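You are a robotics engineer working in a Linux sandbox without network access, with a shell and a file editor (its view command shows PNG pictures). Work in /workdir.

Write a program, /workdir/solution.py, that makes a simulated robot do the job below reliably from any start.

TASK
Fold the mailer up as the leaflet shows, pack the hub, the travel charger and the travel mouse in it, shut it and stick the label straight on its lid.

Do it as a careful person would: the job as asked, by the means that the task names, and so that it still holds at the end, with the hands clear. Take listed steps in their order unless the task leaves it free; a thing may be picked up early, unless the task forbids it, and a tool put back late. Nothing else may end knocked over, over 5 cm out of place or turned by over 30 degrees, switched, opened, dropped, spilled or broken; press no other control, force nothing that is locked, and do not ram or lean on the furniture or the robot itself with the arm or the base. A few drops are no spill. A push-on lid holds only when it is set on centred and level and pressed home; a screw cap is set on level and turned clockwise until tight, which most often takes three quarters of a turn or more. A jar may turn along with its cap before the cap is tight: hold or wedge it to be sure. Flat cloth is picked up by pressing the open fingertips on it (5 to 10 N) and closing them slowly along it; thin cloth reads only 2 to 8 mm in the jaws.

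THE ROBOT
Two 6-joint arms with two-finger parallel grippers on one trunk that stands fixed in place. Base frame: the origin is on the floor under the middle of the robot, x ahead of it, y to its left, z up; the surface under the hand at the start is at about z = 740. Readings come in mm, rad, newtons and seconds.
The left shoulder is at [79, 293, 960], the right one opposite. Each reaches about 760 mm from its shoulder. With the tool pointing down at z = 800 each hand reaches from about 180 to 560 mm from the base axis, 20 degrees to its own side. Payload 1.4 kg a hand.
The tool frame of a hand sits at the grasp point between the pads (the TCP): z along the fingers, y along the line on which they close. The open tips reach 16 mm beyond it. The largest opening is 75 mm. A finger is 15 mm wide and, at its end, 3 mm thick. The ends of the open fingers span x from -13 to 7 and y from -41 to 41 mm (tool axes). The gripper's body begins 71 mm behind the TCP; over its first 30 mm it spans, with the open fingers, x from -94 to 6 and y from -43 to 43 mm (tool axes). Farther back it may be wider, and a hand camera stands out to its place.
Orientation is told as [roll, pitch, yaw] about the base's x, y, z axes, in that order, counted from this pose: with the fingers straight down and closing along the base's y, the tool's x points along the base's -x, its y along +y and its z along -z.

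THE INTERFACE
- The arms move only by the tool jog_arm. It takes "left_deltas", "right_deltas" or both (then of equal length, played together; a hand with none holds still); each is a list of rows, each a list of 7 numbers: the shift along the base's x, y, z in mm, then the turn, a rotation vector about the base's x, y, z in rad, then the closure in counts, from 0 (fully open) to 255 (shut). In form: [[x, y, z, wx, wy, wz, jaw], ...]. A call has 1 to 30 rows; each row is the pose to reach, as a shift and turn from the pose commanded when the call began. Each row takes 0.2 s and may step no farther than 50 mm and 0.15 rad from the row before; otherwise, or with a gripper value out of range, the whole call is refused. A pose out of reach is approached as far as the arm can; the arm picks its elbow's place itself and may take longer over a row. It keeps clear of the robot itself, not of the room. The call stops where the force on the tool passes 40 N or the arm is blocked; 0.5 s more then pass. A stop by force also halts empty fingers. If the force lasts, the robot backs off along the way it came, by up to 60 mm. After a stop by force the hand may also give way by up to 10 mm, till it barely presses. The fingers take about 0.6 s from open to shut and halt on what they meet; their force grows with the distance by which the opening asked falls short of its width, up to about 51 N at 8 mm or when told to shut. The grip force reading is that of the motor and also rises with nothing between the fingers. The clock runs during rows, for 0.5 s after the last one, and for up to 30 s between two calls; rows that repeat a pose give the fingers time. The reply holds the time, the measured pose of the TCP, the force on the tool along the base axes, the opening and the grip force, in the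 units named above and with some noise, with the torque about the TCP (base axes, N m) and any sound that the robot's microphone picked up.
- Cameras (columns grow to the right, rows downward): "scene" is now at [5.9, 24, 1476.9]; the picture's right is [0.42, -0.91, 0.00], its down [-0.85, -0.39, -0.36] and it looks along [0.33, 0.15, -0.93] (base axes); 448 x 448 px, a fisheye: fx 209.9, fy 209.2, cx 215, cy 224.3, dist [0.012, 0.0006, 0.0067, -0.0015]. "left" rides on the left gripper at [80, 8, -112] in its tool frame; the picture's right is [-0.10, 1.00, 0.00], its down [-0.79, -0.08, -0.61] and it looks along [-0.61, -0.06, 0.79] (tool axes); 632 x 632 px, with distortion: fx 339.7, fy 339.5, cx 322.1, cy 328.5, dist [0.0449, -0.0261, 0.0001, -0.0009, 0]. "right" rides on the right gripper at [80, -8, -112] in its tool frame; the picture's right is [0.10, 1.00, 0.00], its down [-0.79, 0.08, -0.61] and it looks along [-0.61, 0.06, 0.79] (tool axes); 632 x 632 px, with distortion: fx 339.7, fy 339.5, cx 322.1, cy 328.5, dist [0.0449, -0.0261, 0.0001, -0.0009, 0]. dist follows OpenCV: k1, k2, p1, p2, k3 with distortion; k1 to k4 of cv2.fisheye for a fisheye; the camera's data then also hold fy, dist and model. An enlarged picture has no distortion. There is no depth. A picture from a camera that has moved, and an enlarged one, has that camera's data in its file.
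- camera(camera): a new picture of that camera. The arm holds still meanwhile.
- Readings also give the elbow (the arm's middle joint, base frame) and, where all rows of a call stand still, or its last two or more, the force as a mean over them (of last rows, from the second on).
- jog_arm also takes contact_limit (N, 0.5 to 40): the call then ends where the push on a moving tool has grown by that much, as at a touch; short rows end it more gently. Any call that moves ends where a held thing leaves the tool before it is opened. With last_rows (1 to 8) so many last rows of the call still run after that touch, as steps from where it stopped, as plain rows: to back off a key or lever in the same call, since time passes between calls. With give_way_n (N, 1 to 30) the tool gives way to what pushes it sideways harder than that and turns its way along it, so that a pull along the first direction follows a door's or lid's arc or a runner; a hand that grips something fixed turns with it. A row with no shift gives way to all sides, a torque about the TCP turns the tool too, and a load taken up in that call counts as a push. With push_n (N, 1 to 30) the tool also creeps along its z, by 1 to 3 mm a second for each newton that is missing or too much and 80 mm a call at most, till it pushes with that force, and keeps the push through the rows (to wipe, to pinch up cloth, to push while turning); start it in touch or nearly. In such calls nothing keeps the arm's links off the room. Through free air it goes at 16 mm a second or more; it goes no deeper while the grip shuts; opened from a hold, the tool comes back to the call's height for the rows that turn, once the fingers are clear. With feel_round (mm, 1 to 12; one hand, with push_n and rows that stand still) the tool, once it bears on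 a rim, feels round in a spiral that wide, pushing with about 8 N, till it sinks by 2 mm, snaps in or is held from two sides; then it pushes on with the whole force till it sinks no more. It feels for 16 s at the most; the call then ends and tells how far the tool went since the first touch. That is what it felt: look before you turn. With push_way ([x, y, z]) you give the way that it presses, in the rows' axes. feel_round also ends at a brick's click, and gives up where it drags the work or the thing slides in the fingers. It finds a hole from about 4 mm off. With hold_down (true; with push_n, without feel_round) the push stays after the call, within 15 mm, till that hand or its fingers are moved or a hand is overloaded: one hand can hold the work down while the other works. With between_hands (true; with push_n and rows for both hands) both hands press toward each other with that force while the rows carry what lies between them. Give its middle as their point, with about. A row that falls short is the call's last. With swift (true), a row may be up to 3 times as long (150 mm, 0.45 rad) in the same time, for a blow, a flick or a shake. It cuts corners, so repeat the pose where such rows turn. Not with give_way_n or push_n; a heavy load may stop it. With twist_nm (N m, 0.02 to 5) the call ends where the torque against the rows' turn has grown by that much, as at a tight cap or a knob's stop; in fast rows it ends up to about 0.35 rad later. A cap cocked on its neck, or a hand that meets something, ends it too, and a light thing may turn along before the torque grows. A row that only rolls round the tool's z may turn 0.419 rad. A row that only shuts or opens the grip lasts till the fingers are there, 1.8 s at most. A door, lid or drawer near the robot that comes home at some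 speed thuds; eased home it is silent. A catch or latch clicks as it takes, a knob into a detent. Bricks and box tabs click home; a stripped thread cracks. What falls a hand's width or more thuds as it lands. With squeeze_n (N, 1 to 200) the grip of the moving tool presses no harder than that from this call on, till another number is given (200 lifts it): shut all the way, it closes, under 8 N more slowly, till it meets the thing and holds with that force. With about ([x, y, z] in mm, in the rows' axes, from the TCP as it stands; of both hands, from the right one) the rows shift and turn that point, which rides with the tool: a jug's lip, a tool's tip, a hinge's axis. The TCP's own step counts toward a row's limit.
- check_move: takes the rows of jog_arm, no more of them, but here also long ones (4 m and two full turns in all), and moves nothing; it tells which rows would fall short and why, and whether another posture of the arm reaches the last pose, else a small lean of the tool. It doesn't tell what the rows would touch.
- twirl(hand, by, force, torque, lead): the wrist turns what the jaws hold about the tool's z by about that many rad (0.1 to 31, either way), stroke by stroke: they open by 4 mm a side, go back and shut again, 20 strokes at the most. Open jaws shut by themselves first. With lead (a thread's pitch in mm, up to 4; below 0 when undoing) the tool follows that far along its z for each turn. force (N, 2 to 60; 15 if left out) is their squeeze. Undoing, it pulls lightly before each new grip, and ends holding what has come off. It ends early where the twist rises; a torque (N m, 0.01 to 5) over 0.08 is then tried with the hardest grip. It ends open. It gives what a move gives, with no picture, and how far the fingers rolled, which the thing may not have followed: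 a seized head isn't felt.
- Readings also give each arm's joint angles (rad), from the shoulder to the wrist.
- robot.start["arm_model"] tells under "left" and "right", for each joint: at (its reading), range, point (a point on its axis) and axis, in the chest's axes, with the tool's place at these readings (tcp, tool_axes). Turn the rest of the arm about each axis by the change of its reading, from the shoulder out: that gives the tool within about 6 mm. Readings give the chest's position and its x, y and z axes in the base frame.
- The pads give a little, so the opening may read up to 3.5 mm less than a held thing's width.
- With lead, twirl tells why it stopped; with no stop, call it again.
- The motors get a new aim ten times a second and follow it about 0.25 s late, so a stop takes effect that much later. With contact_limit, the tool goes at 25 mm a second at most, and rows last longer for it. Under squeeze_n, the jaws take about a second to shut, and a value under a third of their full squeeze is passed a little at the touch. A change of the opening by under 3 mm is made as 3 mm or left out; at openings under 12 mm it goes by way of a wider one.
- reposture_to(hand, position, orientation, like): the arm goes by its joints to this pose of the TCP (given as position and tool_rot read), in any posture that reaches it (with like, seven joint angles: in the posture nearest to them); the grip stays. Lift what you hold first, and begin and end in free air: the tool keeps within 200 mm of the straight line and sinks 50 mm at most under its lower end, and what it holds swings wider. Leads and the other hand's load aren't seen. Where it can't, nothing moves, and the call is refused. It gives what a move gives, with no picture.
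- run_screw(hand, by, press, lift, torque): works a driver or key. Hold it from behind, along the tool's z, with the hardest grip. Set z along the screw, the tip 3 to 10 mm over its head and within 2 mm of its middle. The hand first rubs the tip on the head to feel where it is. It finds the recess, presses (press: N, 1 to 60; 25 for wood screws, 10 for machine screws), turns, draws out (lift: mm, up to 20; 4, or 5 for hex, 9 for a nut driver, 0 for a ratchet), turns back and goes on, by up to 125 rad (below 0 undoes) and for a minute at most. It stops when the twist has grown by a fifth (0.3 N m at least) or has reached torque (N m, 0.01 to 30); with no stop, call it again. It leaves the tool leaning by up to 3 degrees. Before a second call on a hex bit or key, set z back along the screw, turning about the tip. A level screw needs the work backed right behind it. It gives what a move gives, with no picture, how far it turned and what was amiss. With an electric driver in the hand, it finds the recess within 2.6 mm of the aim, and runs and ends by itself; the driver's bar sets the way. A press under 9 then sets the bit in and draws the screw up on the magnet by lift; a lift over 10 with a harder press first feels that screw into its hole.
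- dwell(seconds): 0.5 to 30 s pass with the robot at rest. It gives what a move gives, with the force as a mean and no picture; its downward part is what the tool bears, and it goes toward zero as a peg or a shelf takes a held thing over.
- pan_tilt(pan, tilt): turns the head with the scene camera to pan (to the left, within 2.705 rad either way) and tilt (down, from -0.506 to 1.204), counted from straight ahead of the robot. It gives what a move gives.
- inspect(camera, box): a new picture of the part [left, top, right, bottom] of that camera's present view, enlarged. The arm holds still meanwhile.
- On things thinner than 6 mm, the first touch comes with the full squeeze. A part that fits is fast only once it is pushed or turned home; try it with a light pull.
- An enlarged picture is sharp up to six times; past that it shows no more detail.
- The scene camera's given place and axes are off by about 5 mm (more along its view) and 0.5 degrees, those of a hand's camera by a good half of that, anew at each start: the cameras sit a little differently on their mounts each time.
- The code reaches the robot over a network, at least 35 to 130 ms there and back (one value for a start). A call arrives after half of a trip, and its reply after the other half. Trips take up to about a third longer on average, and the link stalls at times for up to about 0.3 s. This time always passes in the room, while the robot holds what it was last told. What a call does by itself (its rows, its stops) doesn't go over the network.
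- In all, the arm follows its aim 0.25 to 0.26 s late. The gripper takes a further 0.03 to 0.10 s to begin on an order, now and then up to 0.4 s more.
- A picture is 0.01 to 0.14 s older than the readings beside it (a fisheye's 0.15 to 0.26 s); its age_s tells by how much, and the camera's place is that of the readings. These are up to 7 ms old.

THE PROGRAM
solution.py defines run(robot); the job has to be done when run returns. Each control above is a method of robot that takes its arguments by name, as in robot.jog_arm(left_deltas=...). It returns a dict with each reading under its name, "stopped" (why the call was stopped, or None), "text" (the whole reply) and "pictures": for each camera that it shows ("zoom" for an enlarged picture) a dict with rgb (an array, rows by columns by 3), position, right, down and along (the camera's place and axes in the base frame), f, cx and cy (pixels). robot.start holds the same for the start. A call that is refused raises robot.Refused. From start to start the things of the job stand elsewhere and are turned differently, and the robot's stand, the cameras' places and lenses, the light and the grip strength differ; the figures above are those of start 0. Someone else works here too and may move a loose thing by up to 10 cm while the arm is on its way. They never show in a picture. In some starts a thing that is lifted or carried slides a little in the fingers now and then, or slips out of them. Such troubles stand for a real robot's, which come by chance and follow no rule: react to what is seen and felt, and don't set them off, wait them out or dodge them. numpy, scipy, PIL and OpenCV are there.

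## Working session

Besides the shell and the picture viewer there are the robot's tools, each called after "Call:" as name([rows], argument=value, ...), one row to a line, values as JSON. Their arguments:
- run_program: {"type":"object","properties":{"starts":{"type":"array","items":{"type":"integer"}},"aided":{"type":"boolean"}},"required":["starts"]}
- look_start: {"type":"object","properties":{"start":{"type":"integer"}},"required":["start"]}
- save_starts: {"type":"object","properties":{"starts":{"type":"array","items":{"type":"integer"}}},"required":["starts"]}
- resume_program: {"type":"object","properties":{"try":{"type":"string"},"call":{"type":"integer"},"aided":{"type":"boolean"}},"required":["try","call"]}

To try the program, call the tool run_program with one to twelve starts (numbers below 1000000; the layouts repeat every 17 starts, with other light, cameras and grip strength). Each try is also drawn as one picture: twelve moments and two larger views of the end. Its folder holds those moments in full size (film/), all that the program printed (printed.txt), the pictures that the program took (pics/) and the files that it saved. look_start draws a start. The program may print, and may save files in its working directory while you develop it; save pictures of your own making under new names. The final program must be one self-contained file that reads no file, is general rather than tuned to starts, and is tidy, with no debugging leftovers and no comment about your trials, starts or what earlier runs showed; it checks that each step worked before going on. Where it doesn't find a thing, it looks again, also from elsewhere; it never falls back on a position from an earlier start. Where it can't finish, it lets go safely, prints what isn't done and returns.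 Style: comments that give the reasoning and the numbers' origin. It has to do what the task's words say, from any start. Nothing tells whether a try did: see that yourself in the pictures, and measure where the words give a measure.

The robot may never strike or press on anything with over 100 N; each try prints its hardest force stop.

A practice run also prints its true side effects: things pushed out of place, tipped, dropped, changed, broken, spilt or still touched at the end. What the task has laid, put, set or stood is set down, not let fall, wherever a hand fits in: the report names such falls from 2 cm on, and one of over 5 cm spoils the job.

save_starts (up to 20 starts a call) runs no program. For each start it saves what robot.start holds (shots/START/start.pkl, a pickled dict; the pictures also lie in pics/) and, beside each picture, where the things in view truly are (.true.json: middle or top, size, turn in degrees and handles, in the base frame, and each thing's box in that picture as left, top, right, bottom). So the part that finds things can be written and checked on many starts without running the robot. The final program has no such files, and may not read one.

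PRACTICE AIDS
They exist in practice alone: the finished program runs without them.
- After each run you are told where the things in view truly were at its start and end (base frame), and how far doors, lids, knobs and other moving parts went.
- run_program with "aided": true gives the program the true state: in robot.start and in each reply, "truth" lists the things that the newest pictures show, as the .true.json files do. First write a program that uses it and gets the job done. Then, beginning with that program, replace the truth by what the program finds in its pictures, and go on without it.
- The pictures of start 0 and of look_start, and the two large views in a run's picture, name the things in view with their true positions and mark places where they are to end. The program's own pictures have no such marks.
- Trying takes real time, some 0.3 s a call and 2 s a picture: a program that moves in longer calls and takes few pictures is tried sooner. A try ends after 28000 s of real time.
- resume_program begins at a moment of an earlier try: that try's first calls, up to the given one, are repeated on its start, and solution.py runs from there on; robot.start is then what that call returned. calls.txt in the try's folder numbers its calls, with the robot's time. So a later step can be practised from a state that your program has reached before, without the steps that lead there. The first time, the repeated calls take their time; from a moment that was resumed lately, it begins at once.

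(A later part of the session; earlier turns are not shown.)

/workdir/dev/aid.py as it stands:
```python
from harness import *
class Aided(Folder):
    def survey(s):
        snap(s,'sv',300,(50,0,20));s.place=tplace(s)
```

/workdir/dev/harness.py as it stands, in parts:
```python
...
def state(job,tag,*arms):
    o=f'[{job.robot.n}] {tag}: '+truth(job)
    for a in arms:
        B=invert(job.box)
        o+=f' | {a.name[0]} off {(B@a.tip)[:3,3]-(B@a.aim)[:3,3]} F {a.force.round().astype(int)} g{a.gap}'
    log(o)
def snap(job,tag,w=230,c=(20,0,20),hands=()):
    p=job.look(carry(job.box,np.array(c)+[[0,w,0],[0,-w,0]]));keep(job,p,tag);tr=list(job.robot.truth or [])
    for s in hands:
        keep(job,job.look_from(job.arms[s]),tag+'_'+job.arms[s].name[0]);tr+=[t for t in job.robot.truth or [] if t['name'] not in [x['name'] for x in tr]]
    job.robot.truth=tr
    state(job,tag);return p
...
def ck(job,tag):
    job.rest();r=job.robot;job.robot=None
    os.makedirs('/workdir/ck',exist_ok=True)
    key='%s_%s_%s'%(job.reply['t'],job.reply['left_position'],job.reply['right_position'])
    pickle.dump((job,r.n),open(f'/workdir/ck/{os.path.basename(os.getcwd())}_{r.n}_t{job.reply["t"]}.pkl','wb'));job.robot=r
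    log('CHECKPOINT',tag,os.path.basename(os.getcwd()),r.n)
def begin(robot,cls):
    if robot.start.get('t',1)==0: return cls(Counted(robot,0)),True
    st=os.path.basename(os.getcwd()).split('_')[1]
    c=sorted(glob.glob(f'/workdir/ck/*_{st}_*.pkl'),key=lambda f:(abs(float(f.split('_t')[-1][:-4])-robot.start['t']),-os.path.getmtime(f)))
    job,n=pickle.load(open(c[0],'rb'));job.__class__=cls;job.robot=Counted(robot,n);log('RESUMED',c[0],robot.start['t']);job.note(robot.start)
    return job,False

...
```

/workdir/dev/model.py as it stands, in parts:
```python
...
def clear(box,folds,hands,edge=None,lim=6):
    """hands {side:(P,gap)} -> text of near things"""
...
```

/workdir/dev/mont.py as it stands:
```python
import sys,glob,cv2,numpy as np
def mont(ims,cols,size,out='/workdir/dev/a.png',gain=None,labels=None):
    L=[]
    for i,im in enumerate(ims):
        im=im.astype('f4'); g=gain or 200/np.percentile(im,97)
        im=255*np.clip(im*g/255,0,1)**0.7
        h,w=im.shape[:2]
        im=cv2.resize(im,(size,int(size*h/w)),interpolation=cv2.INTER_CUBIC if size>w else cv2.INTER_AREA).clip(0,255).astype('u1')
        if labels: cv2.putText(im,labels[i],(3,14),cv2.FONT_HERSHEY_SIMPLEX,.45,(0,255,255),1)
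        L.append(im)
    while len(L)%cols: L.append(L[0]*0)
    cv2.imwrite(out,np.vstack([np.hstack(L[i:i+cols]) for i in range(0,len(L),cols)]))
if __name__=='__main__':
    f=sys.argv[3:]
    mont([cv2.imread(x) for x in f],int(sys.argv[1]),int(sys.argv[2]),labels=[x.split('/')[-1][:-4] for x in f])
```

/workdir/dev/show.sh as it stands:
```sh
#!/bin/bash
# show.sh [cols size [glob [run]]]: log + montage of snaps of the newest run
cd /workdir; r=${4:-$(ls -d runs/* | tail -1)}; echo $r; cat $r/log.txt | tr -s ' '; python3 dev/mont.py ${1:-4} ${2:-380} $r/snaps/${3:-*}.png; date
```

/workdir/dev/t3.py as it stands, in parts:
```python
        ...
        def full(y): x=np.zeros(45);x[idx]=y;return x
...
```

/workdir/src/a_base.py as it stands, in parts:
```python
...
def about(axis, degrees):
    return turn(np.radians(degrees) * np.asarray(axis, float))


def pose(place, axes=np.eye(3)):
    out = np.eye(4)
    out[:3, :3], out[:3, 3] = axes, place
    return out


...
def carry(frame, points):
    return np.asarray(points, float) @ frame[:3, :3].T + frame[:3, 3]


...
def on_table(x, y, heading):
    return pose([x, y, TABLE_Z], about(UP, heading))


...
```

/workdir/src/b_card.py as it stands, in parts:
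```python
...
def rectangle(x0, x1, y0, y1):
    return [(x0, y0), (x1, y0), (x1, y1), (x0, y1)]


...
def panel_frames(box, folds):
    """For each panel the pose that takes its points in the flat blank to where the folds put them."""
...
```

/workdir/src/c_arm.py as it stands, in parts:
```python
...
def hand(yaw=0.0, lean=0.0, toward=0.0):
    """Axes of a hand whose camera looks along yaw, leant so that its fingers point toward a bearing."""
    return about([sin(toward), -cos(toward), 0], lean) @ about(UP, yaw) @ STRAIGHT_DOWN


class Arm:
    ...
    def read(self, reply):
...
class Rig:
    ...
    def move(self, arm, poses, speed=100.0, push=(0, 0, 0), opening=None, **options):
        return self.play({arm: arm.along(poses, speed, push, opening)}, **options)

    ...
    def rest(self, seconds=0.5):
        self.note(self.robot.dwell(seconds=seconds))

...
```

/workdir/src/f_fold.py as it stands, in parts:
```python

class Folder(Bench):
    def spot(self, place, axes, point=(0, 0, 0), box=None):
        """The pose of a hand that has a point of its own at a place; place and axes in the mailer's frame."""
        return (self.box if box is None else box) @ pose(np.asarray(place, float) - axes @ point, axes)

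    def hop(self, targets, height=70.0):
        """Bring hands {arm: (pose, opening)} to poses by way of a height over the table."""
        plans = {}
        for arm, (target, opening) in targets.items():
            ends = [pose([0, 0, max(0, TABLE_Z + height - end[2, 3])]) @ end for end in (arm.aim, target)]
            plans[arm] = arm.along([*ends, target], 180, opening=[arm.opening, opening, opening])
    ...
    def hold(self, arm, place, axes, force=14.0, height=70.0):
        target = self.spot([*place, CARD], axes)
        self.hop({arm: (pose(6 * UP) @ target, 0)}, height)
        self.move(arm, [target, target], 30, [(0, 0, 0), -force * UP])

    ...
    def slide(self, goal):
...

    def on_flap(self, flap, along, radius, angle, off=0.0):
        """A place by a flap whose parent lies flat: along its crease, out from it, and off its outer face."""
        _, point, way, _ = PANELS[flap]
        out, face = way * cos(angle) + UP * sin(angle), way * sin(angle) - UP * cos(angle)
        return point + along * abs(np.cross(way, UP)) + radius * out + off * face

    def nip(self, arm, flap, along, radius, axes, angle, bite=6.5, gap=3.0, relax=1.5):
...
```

View /workdir/start0/pics/000_scene.png

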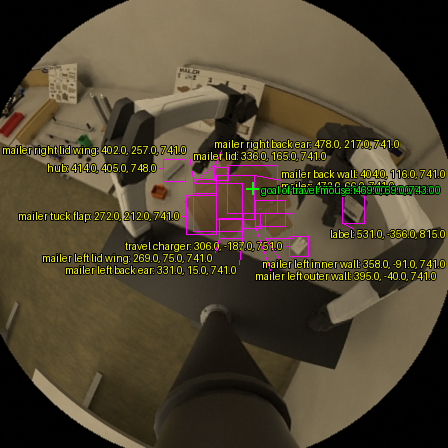

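```bash
cd /workdir && dev/show.sh 3 500; cat runs/024_start1/log.txt | tr -s ' ' | tail -50; ls pics runs/025_start1; cat shots/1/pics/*scene*.true.json | head -c 3000
```

```text
runs/025_start1
RESUMED /workdir/ck/008_start1_44_t72.7.pkl 72.7
[52] sv: box 335,34,742 h-17
[59] sv: box 319,35,742 h-19
CHECKPOINT S1 025_start1 60
[68] sv: box 319,35,742 h-19
[70] touch -1.0: box 319,35,742 h-19 | r off [-0.7 -0.5 3. ] F [-2 -1 6] g43.9
[71] relax: box 319,35,742 h-19 | r off [-0.6 -0.5 -0.9] F [-1 0 2] g43.9
[72] bite: box 319,36,742 h-20 | r off [ 4.3 0.9 -1.3] F [1 0 0] g24.2
[73] lift: box 319,36,742 h-20 | r off [ 1.1 -2. -3. ] F [ 6 1 -1] g23.9
[75] let go: box 319,36,742 h-20
[77] touch -1.8: box 319,36,742 h-20 | r off [-0.3 0.5 2.2] F [-2 -1 6] g43.9
[78] relax: box 319,36,742 h-20 | r off [-0.7 0.6 -1.1] F [2 0 3] g43.9
[79] bite: box 319,36,742 h-20 Rw=1 | r off [-1.3 -5.2 -2.6] F [ 0 -1 1] g24.2
[80] lift: box 319,36,742 h-20 | r off [ 1.2 -1.7 -2.5] F [ 0 0 -1] g24.2
[82] let go: box 319,36,742 h-20
[88] sv: box 319,36,741 h-20
[92] touch -4.9: box 319,36,741 h-20 | r off [-0.7 0.7 -0.9] F [ 0 -1 2] g43.2
[93] relax: box 319,36,741 h-20 | r off [-0.3 0.3 -1.5] F [0 1 0] g43.2
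[94] bite: box 319,36,741 h-20 | r off [-0.3 -3. -2.5] F [-1 -1 0] g24.2
[95] lift: box 319,36,741 h-20 Ri=7 Ro=14 Rt=8 | r off [-0.4 -5.1 -4.5] F [-1 -1 -1] g24.2
[97] let go: box 319,36,741 h-20
[98] sv: box 319,36,741 h-20
CHECKPOINT nipped 025_start1 99
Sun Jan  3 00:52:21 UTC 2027
RESUMED /workdir/ck/008_start1_44_t72.7.pkl 72.7
[45] s: box 419,37,741 h-1
[49] hold: box 419,37,741 h-1 | l off [-1.5 1.9 -3.4] F [ 2 2 18] g0.0
[52] 0 3 down: box 419,37,741 h-1 | r off [1.1 0.8 1.4] F [-2 -2 4] g19.8
[53] butt [-0.0, 0.0, 0.0]: box 419,37,741 h-1 | r off [ 0.8 -4.1 1.5] F [-1 -2 6] g19.5
[55] up5 [-0.0, -0.0, 0.0]: box 419,37,741 h-1 | r off [ 0.3 -2.8 -3. ] F [0 0 0] g19.8
[56] up15 [-0.0, -0.0, 0.0]: box 419,37,741 h-1 | r off [-0.5 -2.8 -4.2] F [ 1 0 -1] g19.8
[57] off [0.0, -0.0, 0.0]: box 419,37,741 h-1
[61] 0 7 down: box 419,37,741 h-1 | r off [-0.1 0.4 1.7] F [1 0 4] g19.8
[62] butt [0.0, -0.0, 0.0]: box 419,37,741 h-1 | r off [-0.9 -0.9 1.9] F [-3 -1 2] g19.8
[64] up5 [0.0, -0.0, 0.0]: box 419,37,741 h-1 | r off [-0.7 -1. -2.4] F [ 1 1 -2] g19.8
[65] up15 [0.0, -0.0, 0.0]: box 419,37,741 h-1 | r off [-0.6 -0.3 -3.3] F [ 1 0 -1] g19.8
[66] off [0.0, -0.0, 0.0]: box 419,37,741 h-1
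[69] 8 3 down: box 419,37,741 h-1 | r off [1.3 0.9 2.1] F [0 1 0] g19.8
[70] butt [0.0, -0.0, 0.0]: box 419,37,741 h-1 | r off [ 1. -1.3 1.5] F [-2 -2 2] g19.8
[72] up5 [0.0, -0.0, 0.0]: box 419,37,741 h-1 | r off [ 1.7 -1.2 -1.7] F [ 2 0 -1] g19.8
[73] up15 [0.0, -0.0, 0.0]: box 419,37,741 h-1 | r off [ 0.8 -1.3 -1.4] F [ 0 -1 -1] g19.8
[74] off [0.0, -0.0, 0.0]: box 419,37,741 h-1
[77] 8 7 down: box 419,37,741 h-1 | r off [ 0.7 -0.2 -0.1] F [-2 -1 2] g19.8
[78] butt [0.0, -0.0, 0.0]: box 419,37,741 h-1 | r off [ 0.6 -5.2 -0.4] F [-2 -3 3] g20.0
[80] up5 [1.0, -0.0, 0.0]: box 419,37,741 h-1 Ro=1 | r off [ 0.8 -5.4 -3.2] F [ 0 -1 -2] g20.0
[81] up15 [3.5, 2.1, 1.8]: box 419,37,741 h-1 Ri=2 Ro=4 Rt=2 | r off [ 0.6 -6.3 -4.2] F [ 2 -3 0] g20.0
[82] off [0.3, 1.1, 1.2]: box 419,37,741 h-1 Ri=1 Rt=1
[86] 16 3 down: box 419,37,741 h-1 Ri=1 Rt=1 | r off [-0.7 -1.2 -0.5] F [-3 1 1] g19.8
[87] butt [0.3, 1.1, 1.2]: box 419,37,741 h-1 Ri=1 Rt=1 | r off [-0.4 -3.5 -0.9] F [-1 0 1] g19.8
[89] up5 [0.7, 1.1, 1.2]: box 419,37,741 h-1 Ri=1 Rt=1 | r off [-0.1 -2.4 -2.9] F [ 0 0 -1] g19.8
[90] up15 [0.5, 1.1, 1.2]: box 419,37,741 h-1 Ri=1 Rt=1 | r off [ 0.3 -3.1 -2.7] F [-1 -1 -1] g19.8
[91] off [0.5, 1.1, 1.2]: box 419,37,741 h-1 Ri=1 Rt=1
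[94] 16 7 down: box 419,37,741 h-1 Ri=1 Rt=1 | r off [0.5 0.4 0.7] F [ 0 -1 2] g19.8
[95] butt [0.4, 1.1, 1.2]: box 419,37,741 h-1 Ri=1 Rt=1 | r off [-1.4 -4.5 -1.1] F [-1 -4 2] g20.0
[97] up5 [1.2, 1.1, 1.2]: box 419,37,741 h-1 Ri=1 Ro=1 Rt=1 | r off [-0.9 -4.9 -4.7] F [ 0 -3 -1] g20.0
[98] up15 [4.8, 2.8, 2.3]: box 419,37,741 h-1 Ri=2 Ro=5 Rt=3 | r off [-1. -5.8 -4.4] F [ 1 -2 -1] g20.0
[99] off [0.0, 1.0, 1.1]: box 419,37,741 h-1 Ri=1 Rt=1
[103] 25 7 down: box 419,37,741 h-1 Ri=1 Rt=1 | r off [ 0.2 -0.2 1.1] F [-1 0 0] g19.8
[104] butt [-0.0, 0.6, 0.7]: box 419,37,741 h-1 | r off [ 0.5 -5.4 -1.2] F [-1 -4 3] g20.0
[106] up5 [0.9, 0.6, 0.7]: box 419,37,741 h-1 | r off [ 0.6 -5.6 -4.3] F [ 0 -2 -1] g20.0
[107] up15 [4.2, 2.2, 1.8]: box 419,37,741 h-1 Ri=2 Ro=4 Rt=2 | r off [ 0.6 -6.8 -4.8] F [ 1 -2 -3] g20.0
[108] off [0.1, 1.1, 1.2]: box 419,37,741 h-1 Ri=1 Rt=1
[110] -5 7 down: box 419,37,741 h-1 | r off [-0.1 -0.1 3. ] F [-2 -1 7] g19.8
[111] butt [-0.0, -0.0, 0.0]: box 419,37,741 h-1 | r off [-0.3 -8.5 3.6] F [-1 -3 6] g19.5
[113] up5 [0.0, -0.0, 0.0]: box 419,37,741 h-1 | r off [-1.1 -4.4 -1.3] F [ 0 -1 0] g19.8
[114] up15 [0.0, -0.0, 0.0]: box 419,37,741 h-1 | r off [ 0.4 -2.4 -2.6] F [ 0 1 -2] g19.8
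[115] off [0.0, -0.0, 0.0]: box 419,37,741 h-1
pics:

runs/025_start1:
calls.txt
film
film.png
log.txt
pics
printed.txt
snaps
solution.py
{"time_s": 0.0, "things": [{"name": "mailer", "centre": [419.0, 37.0, 741.0], "size": [206.0, 113.0, 3.0], "yaw": -91.0, "tilt": 0, "foot_top_z": [740.0, 743.0], "box": [215, 215, 271, 253]}, {"name": "hub", "centre": [558.0, 265.0, 748.0], "size": [105.0, 34.0, 17.0], "yaw": -106.0, "tilt": 0, "foot_top_z": [740.0, 757.0]}, {"name": "mailer inside", "top": [423.0, 37.0, 743.0], "size": [162.0, 86.0], "yaw": -91.0}, {"name": "travel charger", "centre": [346.0, -248.0, 751.0], "size": [44.0, 64.0, 22.0], "yaw": -26.0, "tilt": 0, "foot_top_z": [740.0, 762.0], "box": [299, 260, 319, 280]}, {"name": "travel mouse", "centre": [473.0, 427.0, 752.0], "size": [55.0, 95.0, 23.0], "yaw": -119.0, "tilt": 0, "foot_top_z": [740.0, 763.0], "box": [153, 189, 172, 206]}, {"name": "label", "centre": [657.0, -173.0, 815.0], "size": [102.0, 91.0, 0.0], "yaw": -52.0, "tilt": 0, "foot_top_z": [814.0, 816.0], "box": [291, 187, 305, 203]}, {"name": "mailer right front ear", "centre": [333.0, -86.0, 741.0], "handles": [[337.0, -106.0, 741.0]], "moves": "turns", "axis": [-1.0, 0.01, 0.0], "pivot": [331.0, -61.0, 741.0], "now": -0.0, "shut_open": [90.0, 0.0], "box": [261, 254, 277, 268]}, {"name": "mailer right wall top", "centre": [416.0, -127.0, 741.0], "moves": "turns", "axis": [-1.0, 0.01, 0.0], "pivot": [416.0, -123.0, 741.0], "now": 0.0, "shut_open": [90.0, 0.0]}, {"name": "mailer right outer wall", "centre": [417.0, -95.0, 741.0], "moves": "turns", "axis": [-1.0, 0.01, 0.0], "pivot": [417.0, -66.0, 741.0], "now": -0.0, "shut_open": [90.0, 0.0], "box": [265, 229, 282, 259]}, {"name": "mailer right inner wall", "centre": [416.0, -158.0, 741.0], "handles":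 [[416.0, -178.0, 741.0]], "moves": "turns", "axis": [-1.0, 0.01, 0.0], "pivot": [416.0, -130.0, 741.0], "now": 0.0, "shut_open": [90.0, 0.0], "box": [280, 235, 299, 262]}, {"name": "mailer left front ear", "centre": [337.0, 163.0, 741.0], "handles": [[341.0, 183.0, 741.0]], "moves": "turns", "axis": [1.0, -0.01, 0.0], "pivot": [334.0, 138.0, 741.0], "now": -0.0, "shut_open": [90.0, 0.0], "box": [200, 234, 215, 250]}, {"name": "mailer front wall", "centre": [334.0, 39.0, 741.0], "moves": "turns", "axis": [0.01, 1.0, 0.0], "pivot": [362.0, 38.0, 741.0], "now": 0.0, "shut_open": [90.0, 0.0], "box": [210, 238, 265, 267]}, {"name": "mailer left outer wall", "centre": [421.0, 169.0, 741.0], "moves": "turns", "axis": [1.0, -0.01, 0.0], "pivot": [420.0, 141.0, 741.0], "now": -0.0, "shut_open": [90.0, 0.0], "box": [201, 210, 224, 237]}, {"name": "mailer left wall top", "centre": [421.0, 201.0, 741.0], "moves": "turns", "axis": [1.0, -0.01, 0.0], "pivot": [421.0, 198.0, 741.0], "now": 0.0, "shut_open": [90.0, 0.0]}, {"name": "mailer left inner wall", "centre": [421.0, 232.0, 741.0], "handles": [[422.0, 253.0, 741.0]], "moves": "turns", "axis": [1.0, -0.01, 0.0], "pivot": [421.0, 204.0, 741.0], "now": 0.0, "shut_open": [90.0, 0.0], "box": [188, 208, 210, 232]}, {"name": "mailer right back ear", "centre": [500.0, -89.0, 741.0],
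```

View /workdir/dev/a.png

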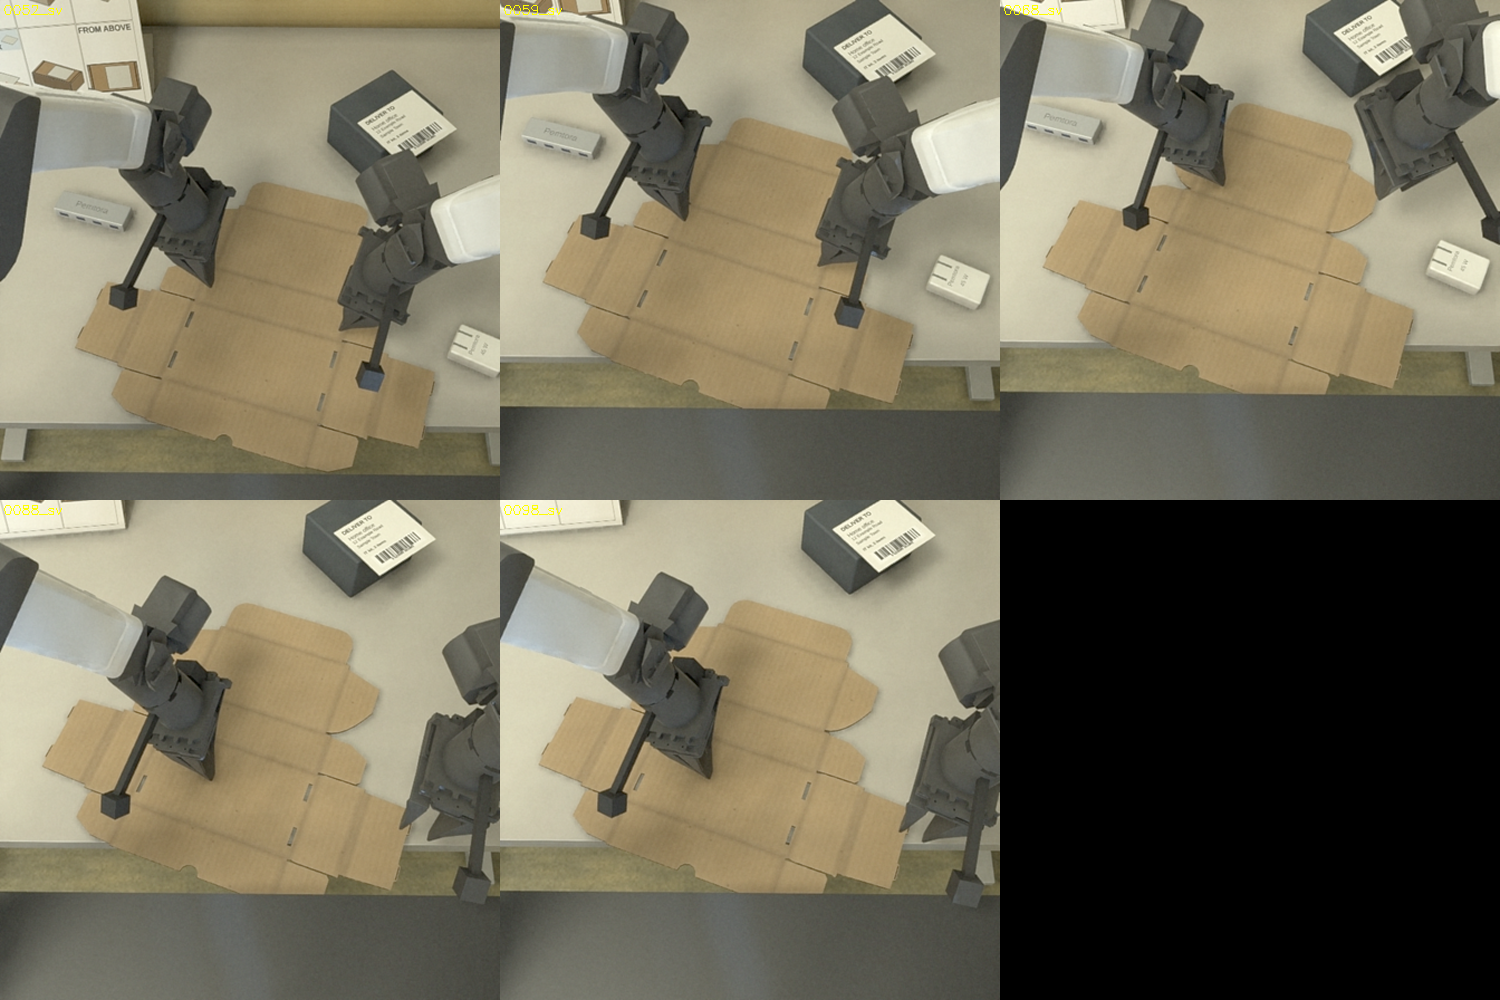

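```bash
cd /workdir && cat dev/edge.py dev/tab.py; python3 - <<'E'
import json,glob
for s in (0,5):
    names=set()
    for f in glob.glob(f'shots/{s}/pics/*.true.json'):
        for t in json.load(open(f))['things']:
            if not t['name'].startswith('mailer '): print(s,f[-22:],t)
E
```

```text
import sys;sys.path.insert(0,'/workdir/dev')
from harness import *
import json
f=sorted(glob.glob('runs/008_start1/pics/*scene.png'))
print(f[:5],len(f))
d=json.load(open(f[1][:-4]+'.json'));print(d)
d['rgb']=cv2.imread(f[1])[...,::-1]
p=Picture(d)
out=[]
for z in (740,890):
    g=grid(np.arange(800,-100,-2.),np.arange(600,-600,-2.),z)
    im=np.nan_to_num(p.sample(p.rgb.astype(np.float32),g)).astype(np.uint8)[...,::-1].copy()
    for x in range(0,800,100): cv2.putText(im,str(x),(2,(800-x)//2+4),0,.4,(0,255,255));cv2.line(im,(30,(800-x)//2),(600,(800-x)//2),(0,255,255),1) if x<400 else 0
    out.append(im)
cv2.imwrite('dev/a.png',np.hstack(out))
import json,pickle,numpy as np,sys
for s in range(17):
    T={}
    for c in ['scene','left','right']:
        for t in json.load(open(f'shots/{s}/pics/000_{c}.true.json'))['things']: T[t['name']]=t
    d=pickle.load(open(f'shots/{s}/start.pkl','rb'))
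    print('==',s,d['head pan, tilt'],d['chest position'])
    for n,t in T.items():
        if 'moves' not in t: print('   ',n,t.get('centre',t.get('top')),t.get('size'),t.get('yaw'), t.get('tilt'))
    m=np.array(T['mailer']['centre'])
    for n in ['mailer back wall','mailer lid','mailer front wall']:
        if n in T:
            v=np.array(T[n]['pivot'])-m
            print('      ',n,round(np.degrees(np.arctan2(v[1],v[0]))),round(np.linalg.norm(v)))
0 cs/000_scene.true.json {'name': 'mailer', 'centre': [472.0, 66.0, 741.0], 'size': [206.0, 113.0, 3.0], 'yaw': 54.0, 'tilt': 0, 'foot_top_z': [740.0, 743.0], 'box': [227, 165, 277, 213]}
0 cs/000_scene.true.json {'name': 'hub', 'centre': [414.0, 405.0, 748.0], 'size': [105.0, 34.0, 17.0], 'yaw': -14.0, 'tilt': 0, 'foot_top_z': [740.0, 757.0], 'box': [163, 159, 185, 181]}
0 cs/000_scene.true.json {'name': 'travel charger', 'centre': [306.0, -187.0, 751.0], 'size': [44.0, 64.0, 22.0], 'yaw': -113.0, 'tilt': 0, 'foot_top_z': [740.0, 762.0], 'box': [289, 236, 308, 256]}
0 cs/000_scene.true.json {'name': 'travel mouse', 'centre': [601.0, 321.0, 752.0], 'size': [55.0, 95.0, 23.0], 'yaw': -124.0, 'tilt': 0, 'foot_top_z': [740.0, 763.0]}
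0 cs/000_scene.true.json {'name': 'label', 'centre': [531.0, -356.0, 815.0], 'size': [102.0, 91.0, 0.0], 'yaw': -105.0, 'tilt': 0, 'foot_top_z': [814.0, 816.0], 'box': [342, 193, 364, 223]}
0 cs/000_right.true.json {'name': 'mailer', 'centre': [472.0, 66.0, 741.0], 'size': [206.0, 113.0, 3.0], 'yaw': 54.0, 'tilt': 0, 'foot_top_z': [740.0, 743.0], 'box': [375, 235, 546, 371]}
0 cs/000_right.true.json {'name': 'hub', 'centre': [414.0, 405.0, 748.0], 'size': [105.0, 34.0, 17.0], 'yaw': -14.0, 'tilt': 0, 'foot_top_z': [740.0, 757.0]}
0 cs/000_right.true.json {'name': 'travel charger', 'centre': [306.0, -187.0, 751.0], 'size': [44.0, 64.0, 22.0], 'yaw': -113.0, 'tilt': 0, 'foot_top_z': [740.0, 762.0], 'box': [232, 113, 301, 203]}
0 cs/000_right.true.json {'name': 'travel mouse', 'centre': [601.0, 321.0, 752.0], 'size': [55.0, 95.0, 23.0], 'yaw': -124.0, 'tilt': 0, 'foot_top_z': [740.0, 763.0], 'box': [566, 381, 638, 425]}
0 cs/000_right.true.json {'name': 'label', 'centre': [531.0, -356.0, 815.0], 'size': [102.0, 91.0, 0.0], 'yaw': -105.0, 'tilt': 0, 'foot_top_z': [814.0, 816.0], 'box': [66, 320, 157, 386]}
0 ics/000_left.true.json {'name': 'mailer', 'centre': [472.0, 66.0, 741.0], 'size': [206.0, 113.0, 3.0], 'yaw': 54.0, 'tilt': 0, 'foot_top_z': [740.0, 743.0], 'box': [133, 201, 347, 351]}
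0 ics/000_left.true.json {'name': 'hub', 'centre': [414.0, 405.0, 748.0], 'size': [105.0, 34.0, 17.0], 'yaw': -14.0, 'tilt': 0, 'foot_top_z': [740.0, 757.0], 'box': [533, 113, 648, 243]}
0 ics/000_left.true.json {'name': 'travel charger', 'centre': [306.0, -187.0, 751.0], 'size': [44.0, 64.0, 22.0], 'yaw': -113.0, 'tilt': 0, 'foot_top_z': [740.0, 762.0]}
0 ics/000_left.true.json {'name': 'travel mouse', 'centre': [601.0, 321.0, 752.0], 'size': [55.0, 95.0, 23.0], 'yaw': -124.0, 'tilt': 0, 'foot_top_z': [740.0, 763.0], 'box': [461, 313, 498, 345]}
0 ics/000_left.true.json {'name': 'label', 'centre': [531.0, -356.0, 815.0], 'size': [102.0, 91.0, 0.0], 'yaw': -105.0, 'tilt': 0, 'foot_top_z': [814.0, 816.0]}
5 cs/000_scene.true.json {'name': 'mailer', 'centre': [480.0, 81.0, 741.0], 'size': [206.0, 113.0, 3.0], 'yaw': 146.0, 'tilt': 0, 'foot_top_z': [740.0, 743.0], 'box': [161, 162, 211, 212]}
5 cs/000_scene.true.json {'name': 'hub', 'centre': [422.0, 401.0, 748.0], 'size': [105.0, 34.0, 17.0], 'yaw': 172.0, 'tilt': 0, 'foot_top_z': [740.0, 757.0], 'box': [105, 191, 118, 215]}
5 cs/000_scene.true.json {'name': 'travel charger', 'centre': [316.0, -321.0, 751.0], 'size': [44.0, 64.0, 22.0], 'yaw': -165.0, 'tilt': 0, 'foot_top_z': [740.0, 762.0], 'box': [281, 207, 300, 223]}
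5 cs/000_scene.true.json {'name': 'travel mouse', 'centre': [503.0, 289.0, 752.0], 'size': [55.0, 95.0, 23.0], 'yaw': 77.0, 'tilt': 0, 'foot_top_z': [740.0, 763.0], 'box': [131, 174, 144, 194]}
5 cs/000_scene.true.json {'name': 'label', 'centre': [515.0, -237.0, 815.0], 'size': [102.0, 91.0, 0.0], 'yaw': -97.0, 'tilt': 0, 'foot_top_z': [814.0, 816.0], 'box': [263, 155, 278, 175]}
5 cs/000_scene.true.json {'name': 'orange clip caddy', 'centre': [290.0, 400.0, 759.0], 'size': [56.0, 52.0, 38.0], 'yaw': -84.0, 'tilt': 0, 'foot_top_z': [740.0, 778.0], 'box': [98, 223, 115, 241]}
5 cs/000_right.true.json {'name': 'mailer', 'centre': [480.0, 81.0, 741.0], 'size': [206.0, 113.0, 3.0], 'yaw': 146.0, 'tilt': 0, 'foot_top_z': [740.0, 743.0], 'box': [342, 263, 510, 390]}
5 cs/000_right.true.json {'name': 'hub', 'centre': [422.0, 401.0, 748.0], 'size': [105.0, 34.0, 17.0], 'yaw': 172.0, 'tilt': 0, 'foot_top_z': [740.0, 757.0], 'box': [623, 313, 660, 359]}
5 cs/000_right.true.json {'name': 'travel charger', 'centre': [316.0, -321.0, 751.0], 'size': [44.0, 64.0, 22.0], 'yaw': -165.0, 'tilt': 0, 'foot_top_z': [740.0, 762.0], 'box': [32, 158, 125, 218]}
5 cs/000_right.true.json {'name': 'travel mouse', 'centre': [503.0, 289.0, 752.0], 'size': [55.0, 95.0, 23.0], 'yaw': 77.0, 'tilt': 0, 'foot_top_z': [740.0, 763.0], 'box': [524, 335, 587, 386]}
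5 cs/000_right.true.json {'name': 'label', 'centre': [515.0, -237.0, 815.0], 'size': [102.0, 91.0, 0.0], 'yaw': -97.0, 'tilt': 0, 'foot_top_z': [814.0, 816.0], 'box': [130, 343, 223, 405]}
5 cs/000_right.true.json {'name': 'orange clip caddy', 'centre': [290.0, 400.0, 759.0], 'size': [56.0, 52.0, 38.0], 'yaw': -84.0, 'tilt': 0, 'foot_top_z': [740.0, 778.0]}
5 ics/000_left.true.json {'name': 'mailer', 'centre': [480.0, 81.0, 741.0], 'size': [206.0, 113.0, 3.0], 'yaw': 146.0, 'tilt': 0, 'foot_top_z': [740.0, 743.0], 'box': [155, 217, 307, 383]}
5 ics/000_left.true.json {'name': 'hub', 'centre': [422.0, 401.0, 748.0], 'size': [105.0, 34.0, 17.0], 'yaw': 172.0, 'tilt': 0, 'foot_top_z': [740.0, 757.0], 'box': [485, 189, 569, 296]}
5 ics/000_left.true.json {'name': 'travel charger', 'centre': [316.0, -321.0, 751.0], 'size': [44.0, 64.0, 22.0], 'yaw': -165.0, 'tilt': 0, 'foot_top_z': [740.0, 762.0]}
5 ics/000_left.true.json {'name': 'travel mouse', 'centre': [503.0, 289.0, 752.0], 'size': [55.0, 95.0, 23.0], 'yaw': 77.0, 'tilt': 0, 'foot_top_z': [740.0, 763.0], 'box': [376, 283, 416, 354]}
5 ics/000_left.true.json {'name': 'label', 'centre': [515.0, -237.0, 815.0], 'size': [102.0, 91.0, 0.0], 'yaw': -97.0, 'tilt': 0, 'foot_top_z': [814.0, 816.0], 'box': [-18, 405, 6, 431]}
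5 ics/000_left.true.json {'name': 'orange clip caddy', 'centre': [290.0, 400.0, 759.0], 'size': [56.0, 52.0, 38.0], 'yaw': -84.0, 'tilt': 0, 'foot_top_z': [740.0, 778.0], 'box': [521, 27, 646, 133]}
```

```bash
cd /workdir && cat > dev/lay.py <<'E'
import sys;sys.path.insert(0,'/workdir/dev')
from harness import *
import json
def layout(s):
    T={}
    for k in (s%17,s%17+17):
        for f in glob.glob(f'/workdir/shots/{k}/pics/*.true.json'):
            for t in json.load(open(f))['things']:
                if k==s or t['name'] not in T: T[t['name']]=t
    return T
if __name__=='__main__':
    ims=[]
    for s in range(17):
        T=layout(s);im=np.full((250,400,3),230,np.uint8)
        def px(p): return np.c_[(550-p[:,1])/3,(850-p[:,0])/3].round().astype(np.int32)
        def rect(c,sz,yaw,col): cv2.fillPoly(im,[px(np.array(rectangle(-sz[0]/2,sz[0]/2,-sz[1]/2,sz[1]/2))@about(UP,yaw)[:2,:2].T+c[:2])],col)
        for x in range(200,800,100): cv2.line(im,(0,(850-x)//3),(400,(850-x)//3),(200,200,200) if x!=400 else (150,150,150))
        for y in range(-600,600,100): cv2.line(im,((550-y)//3,0),((550-y)//3,250),(200,200,200) if y else (150,150,150))
        m=T['mailer'];cv2.fillPoly(im,[px(OUTLINE@about(UP,m['yaw']+90)[:2,:2].T+m['centre'][:2])],(90,150,200))
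        l=T['label'];f=np.array(l['centre'][:2])+37*np.array([cos(l['yaw']+90),sin(l['yaw']+90)]);rect(f,(120,118),l['yaw'],(30,30,30))
        for n,c in [('hub',(120,120,120)),('travel mouse',(160,60,20)),('travel charger',(0,200,0)),('label',(255,255,255)),('orange clip caddy',(0,100,255))]:
            if n in T: rect(np.array(T[n]['centre']),T[n]['size'],T[n]['yaw'],c)
        cv2.putText(im,str(s),(3,20),0,.7,(0,0,0));im[0]=0;im[:,0]=0;ims.append(im)
        print(s,f.round(),[n for n in T if not n.startswith('mailer') and n not in('hub','travel mouse','travel charger','label')],T.get('orange clip caddy',{}).get('centre'))
    ims+=[ims[0]*0]*3
    cv2.imwrite('/workdir/dev/a.png',np.vstack([np.hstack(ims[i:i+4]) for i in range(0,20,4)]))
E
python3 dev/lay.py
```

```text
0 [ 567. -366.] [] None
1 [ 686. -150.] [] None
2 [ 523. -431.] [] None
3 [ 427. -425.] [] None
4 [ 526. -274.] ['orange clip caddy', 'label feeder'] [340.0, 400.0, 759.0]
5 [ 552. -242.] ['orange clip caddy'] [290.0, 400.0, 759.0]
6 [ 676. -396.] ['orange clip caddy'] [340.0, 250.0, 759.0]
7 [ 667. -367.] ['orange clip caddy'] [340.0, 300.0, 759.0]
8 [ 425. -391.] ['orange clip caddy', 'label feeder'] [290.0, 350.0, 759.0]
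9 [ 540. -477.] [] None
10 [ 711. -355.] [] None
11 [ 493. -422.] ['orange clip caddy', 'label feeder'] [340.0, 300.0, 759.0]
12 [ 468. -470.] ['label feeder'] None
13 [ 619. -230.] ['orange clip caddy', 'label feeder'] [340.0, 450.0, 759.0]
14 [ 665. -424.] ['orange clip caddy', 'grooved post'] [290.0, 250.0, 759.0]
15 [ 637. -351.] ['orange clip caddy'] [290.0, 350.0, 759.0]
16 [ 675. -385.] ['orange clip caddy'] [390.0, 350.0, 759.0]
```

View /workdir/dev/a.png

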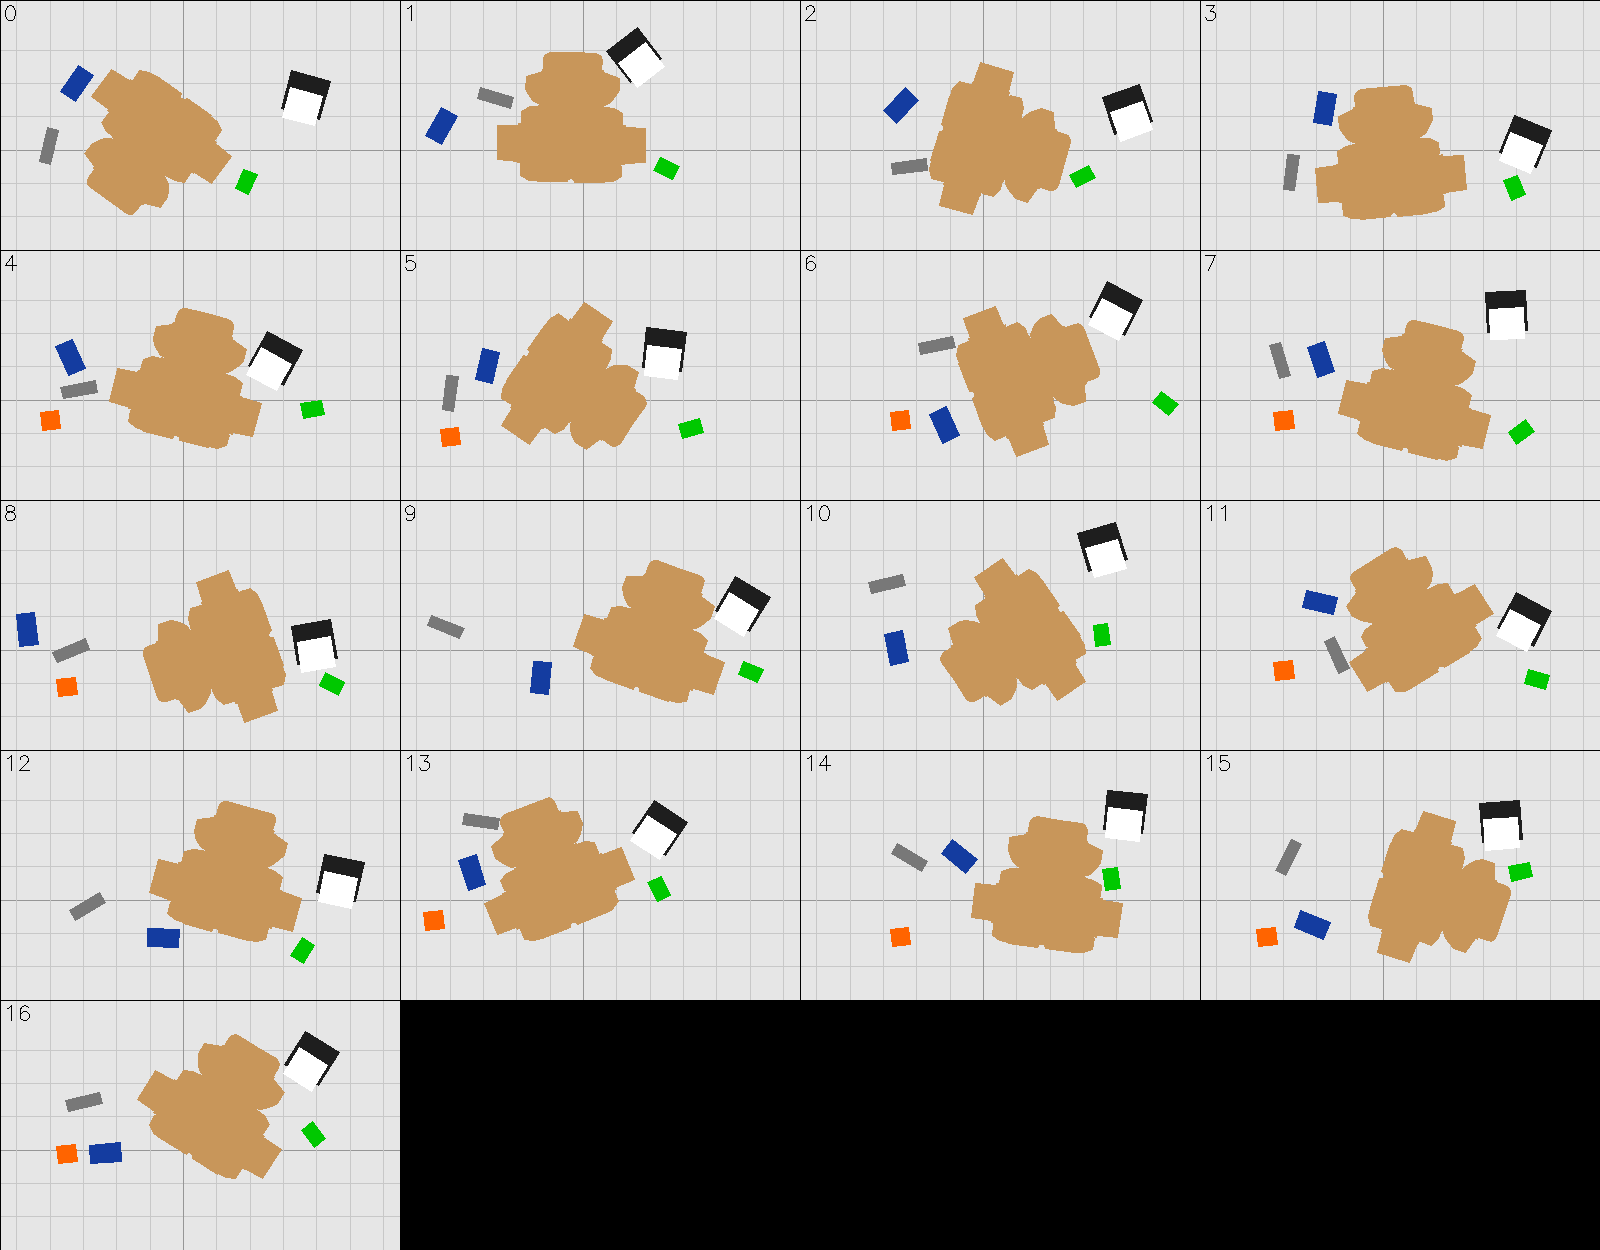

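```bash
cd /workdir
python3 - <<'E'
import re
s=open('/workdir/src/f_fold.py').read()
i=s.index('    def on_flap')
s=s[:i]+'''    def nip(self, arm, panel, point, way, axes, shapes, bite=7.0):
        """Lift a flat panel by the friction of a pad on its cut edge; way leads out from that edge."""
        lower, gap, narrow = np.sign(axes[:, 1] @ way), 3.0, 24.0
        ends = np.array([[x, lower * y, 0] for x in (-4, 5) for y in (0, 3)])
        x = 5 if axes[2, 0] < -0.1 else 0
        rise = (axes @ [x, 0, 0])[2] - (ends @ axes[2]).min()
        wide = narrow + 2 * (gap + bite)
        foot = self.spot(np.r_[point, rise] + gap * way, axes, [x, lower * wide / 2, 0])
        self.hop({arm: (pose(7 * UP) @ foot, wide)})
        self.move(arm, [pose(-4 * UP) @ foot], 25)
        level = arm.tip[2, 3] - foot[2, 3]
        state(self, f"touch {level:.1f}", arm)
        self.move(arm, [pose((level + 1.0) * UP) @ foot], 25)
        self.move(arm, [arm.aim] * 4, opening=np.linspace(wide, narrow, 5)[1:])
        state(self, "bite", arm)
        for part in (shapes[:2], shapes[2:5], shapes[5:]):
            self.move(arm, [self.spot(folded(panel, np.r_[point, CARD / 2] - bite * way, folds) + (level + 3) * UP, axes,
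                                      [x, lower * narrow / 2, 0]) for folds in part], 40)
            state(self, "lift", arm)
'''
s=s.replace('''

class Folder''','''

def folded(panel, point, folds):
    """Where the folds put a point of the flat blank, in the mailer's frame."""
    return carry(panel_frames(np.eye(4), folds)[panel], point)


class Folder''',1)
open('/workdir/src/f_fold.py','w').write(s)
E
cat > /tmp/t.py <<'E'
import sys;sys.path.insert(0,'/workdir/dev')
from model import *
for by in (-60,40,100):
  box=on_table(360,by,0)
  for fl in (20,30,40):
    ax=about([0,1,0],-fl)@hand(0,12,-90)
    P=box@pose(np.array([243,87,1.5])-ax@[5,12,0],ax);H=box@pose([0,-20,CARD],hand(0,25,70))
    print(by,fl,clear(box,{},{1:(P,24),-1:(H,0)}))
E
python3 /tmp/t.py
cat > solution.py <<'E'
import sys;sys.path.insert(0,'/workdir/dev')
from aid import *
@safe
def run(robot):
    j,fresh=begin(robot,Aided);L,R=j.arms[LEFT],j.arms[RIGHT]
    j.slide(np.array([360,45,0.]));ck(j,'S0')
    j.hop({L:(j.spot([150,200,90],hand(0,30,-60)),30)})
    j.hold(R,(10,-20),hand(0,30,70),18);j.survey()
    j.nip(L,'tuck',(243,87.3),np.array([0,1.,0]),about([0,1,0],-32)@hand(0,12,-90),[dict(back=a,lid=.55*a,tuck=.1*a) for a in np.linspace(0,36,9)[1:]])
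    j.rest(4);snap(j,'up')
    j.move(L,[pose([0,25,0])@L.aim]);j.survey();ck(j,'S1')
E
```

```text
-60 20 L:NOREACH; Lf+/tuck -0; Lf+/table 1; Lf-/tuck 3; Lf-/table 6; Rf+/floor -1; Rf+/table 2; Rf-/floor CUT56; Rf-/table 1
-60 30 Lf+/tuck -0; Lf+/table 0; Lf-/tuck 3; Lf-/table 5; Rf+/floor -1; Rf+/table 2; Rf-/floor CUT56; Rf-/table 1
-60 40 Lf+/tuck -0; Lf+/table 0; Lf-/tuck 2; Lf-/table 5; Rf+/floor -1; Rf+/table 2; Rf-/floor CUT56; Rf-/table 1
40 20 Lf+/tuck -0; Lf+/table 1; Lf-/tuck 3; Lf-/table 6; Rf+/floor -1; Rf+/table 2; Rf-/floor CUT56; Rf-/table 1
40 30 Lf+/tuck -0; Lf+/table 0; Lf-/tuck 3; Lf-/table 5; Rf+/floor -1; Rf+/table 2; Rf-/floor CUT56; Rf-/table 1
40 40 Lf+/tuck -0; Lf+/table 0; Lf-/tuck 2; Lf-/table 5; Rf+/floor -1; Rf+/table 2; Rf-/floor CUT56; Rf-/table 1
100 20 Lf+/tuck -0; Lf+/table 1; Lf-/tuck 3; Lf-/table 6; Rf+/floor -1; Rf+/table 2; Rf-/floor CUT56; Rf-/table 1
100 30 Lf+/tuck -0; Lf+/table 0; Lf-/tuck 3; Lf-/table 5; Rf+/floor -1; Rf+/table 2; Rf-/floor CUT56; Rf-/table 1
100 40 Lf+/tuck -0; Lf+/table 0; Lf-/tuck 2; Lf-/table 5; Rf+/floor -1; Rf+/table 2; Rf-/floor CUT56; Rf-/table 1
```

Call:
resume_program(try="025_start1", call=60, aided=true)

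```text
start 1: the program ran to its end; ended at 151 s after 42 calls; force stops 0; side effects: kit box is still touched; picture: runs/026_start1/film.png
truly, at the start (base frame, mm): mailer middle [419.0, 37.0, 741.0], turned -91.0 degrees; hub middle [558.0, 265.0, 748.0], turned -106.0 degrees; mailer inside top [423.0, 37.0, 743.0], turned -91.0 degrees; travel charger middle [346.0, -248.0, 751.0], turned -26.0 degrees; travel mouse middle [473.0, 427.0, 752.0], turned -119.0 degrees; label middle [657.0, -173.0, 815.0], turned -52.0 degrees; mailer right front ear middle [333.0, -86.0, 741.0], turned to -0.0 degrees (shut 90.0, open 0.0); mailer right wall top middle [416.0, -127.0, 741.0], turned to 0.0 degrees (shut 90.0, open 0.0); mailer right outer wall middle [417.0, -95.0, 741.0], turned to -0.0 degrees (shut 90.0, open 0.0); mailer right inner wall middle [416.0, -158.0, 741.0], turned to 0.0 degrees (shut 90.0, open 0.0); mailer left front ear middle [337.0, 163.0, 741.0], turned to -0.0 degrees (shut 90.0, open 0.0); mailer front wall middle [334.0, 39.0, 741.0], turned to 0.0 degrees (shut 90.0, open 0.0); mailer left outer wall middle [421.0, 169.0, 741.0], turned to -0.0 degrees (shut 90.0, open 0.0); mailer left wall top middle [421.0, 201.0, 741.0], turned to 0.0 degrees (shut 90.0, open 0.0); mailer left inner wall middle [421.0, 232.0, 741.0], turned to 0.0 degrees (shut 90.0, open 0.0); mailer right back ear middle [500.0, -89.0, 741.0], turned to 0.0 degrees (shut 90.0, open 0.0)
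truly, at the end (base frame, mm): mailer middle [353.0, 51.0, 741.0], turned -93.0 degrees; hub middle [558.0, 265.0, 748.0], turned -106.0 degrees; mailer inside top [357.0, 51.0, 743.0], turned -93.0 degrees; travel charger middle [346.0, -248.0, 751.0], turned -26.0 degrees; travel mouse middle [473.0, 427.0, 752.0], turned -119.0 degrees; label middle [657.0, -173.0, 815.0], turned -52.0 degrees; mailer back wall middle [438.0, 48.0, 742.0], turned to 0.1 degrees (shut 90.0, open 0.0); mailer front wall middle [268.0, 55.0, 742.0], turned to 0.0 degrees (shut 90.0, open 0.0); mailer right outer wall middle [347.0, -80.0, 742.0], turned to 0.0 degrees (shut 90.0, open 0.0); mailer right back ear middle [431.0, -77.0, 742.0], turned to 0.1 degrees (shut 90.0, open 0.0); mailer right front ear middle [263.0, -70.0, 742.0], turned to 0.0 degrees (shut 90.0, open 0.0); mailer right wall top middle [345.0, -112.0, 742.0], turned to -0.0 degrees (shut 90.0, open 0.0); mailer left lid wing middle [527.0, 157.0, 742.0], turned to 0.1 degrees (shut 90.0, open 0.0); mailer left outer wall middle [358.0, 183.0, 742.0], turned to 0.0 degrees (shut 90.0, open 0.0); mailer right inner wall middle [344.0, -144.0, 742.0], turned to 0.0 degrees (shut 90.0, open 0.0); mailer lid middle [521.0, 44.0, 742.0], turned to 0.1 degrees (shut 90.0, open 0.0)
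truly, parts that move: mailer right front ear turns from 90 (shut) to 0 (open) degrees: -0 at the start, -0 to -0 on the way, 0 at the end; mailer right wall top turns from 90 (shut) to 0 (open) degrees: 0 at the start, 0 to 0 on the way, -0 at the end; mailer right outer wall turns from 90 (shut) to 0 (open) degrees: -0 at the start, -0 to -0 on the way, 0 at the end; mailer right inner wall turns from 90 (shut) to 0 (open) degrees: 0 at the start, 0 to 0 on the way, 0 at the end; mailer left front ear turns from 90 (shut) to 0 (open) degrees: -0 at the start, -0 to -0 on the way, -0 at the end; mailer front wall turns from 90 (shut) to 0 (open) degrees: 0 at the start, 0 to 0 on the way, 0 at the end; mailer left outer wall turns from 90 (shut) to 0 (open) degrees: -0 at the start, -0 to -0 on the way, 0 at the end; mailer left wall top turns from 90 (shut) to 0 (open) degrees: 0 at the start, 0 to 0 on the way, -0 at the end
```

```bash
cd /workdir && dev/show.sh 4 380
```

```text
runs/026_start1
RESUMED /workdir/ck/025_start1_60_t94.3.pkl 94.3
[67] sv: box 336,60,742 h-12
[74] sv: box 347,55,742 h-6
[81] sv: box 352,52,742 h-2
CHECKPOINT S0 026_start1 82
[89] sv: box 352,52,741 h-2
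[92] touch -0.9: box 352,52,741 h-2 | l off [-0.3 0. 3.1] F [0 0 6] g43.7
[94] bite: box 353,51,741 h-3 | l off [-0.2 3. -1.7] F [1 0 0] g23.9
[95] lift: box 353,51,741 h-3 | l off [ 0.7 2.5 -3.8] F [ 1 0 -1] g23.7
[96] lift: box 353,51,741 h-3 | l off [ 2.3 1.3 -3.3] F [ 2 -1 -1] g23.7
[97] lift: box 353,51,741 h-3 | l off [ 3. 0.5 -2.2] F [ 3 -1 -1] g23.7
[99] up: box 353,51,741 h-3
[101] sv: box 353,51,741 h-3
CHECKPOINT S1 026_start1 102
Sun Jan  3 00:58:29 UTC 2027
```

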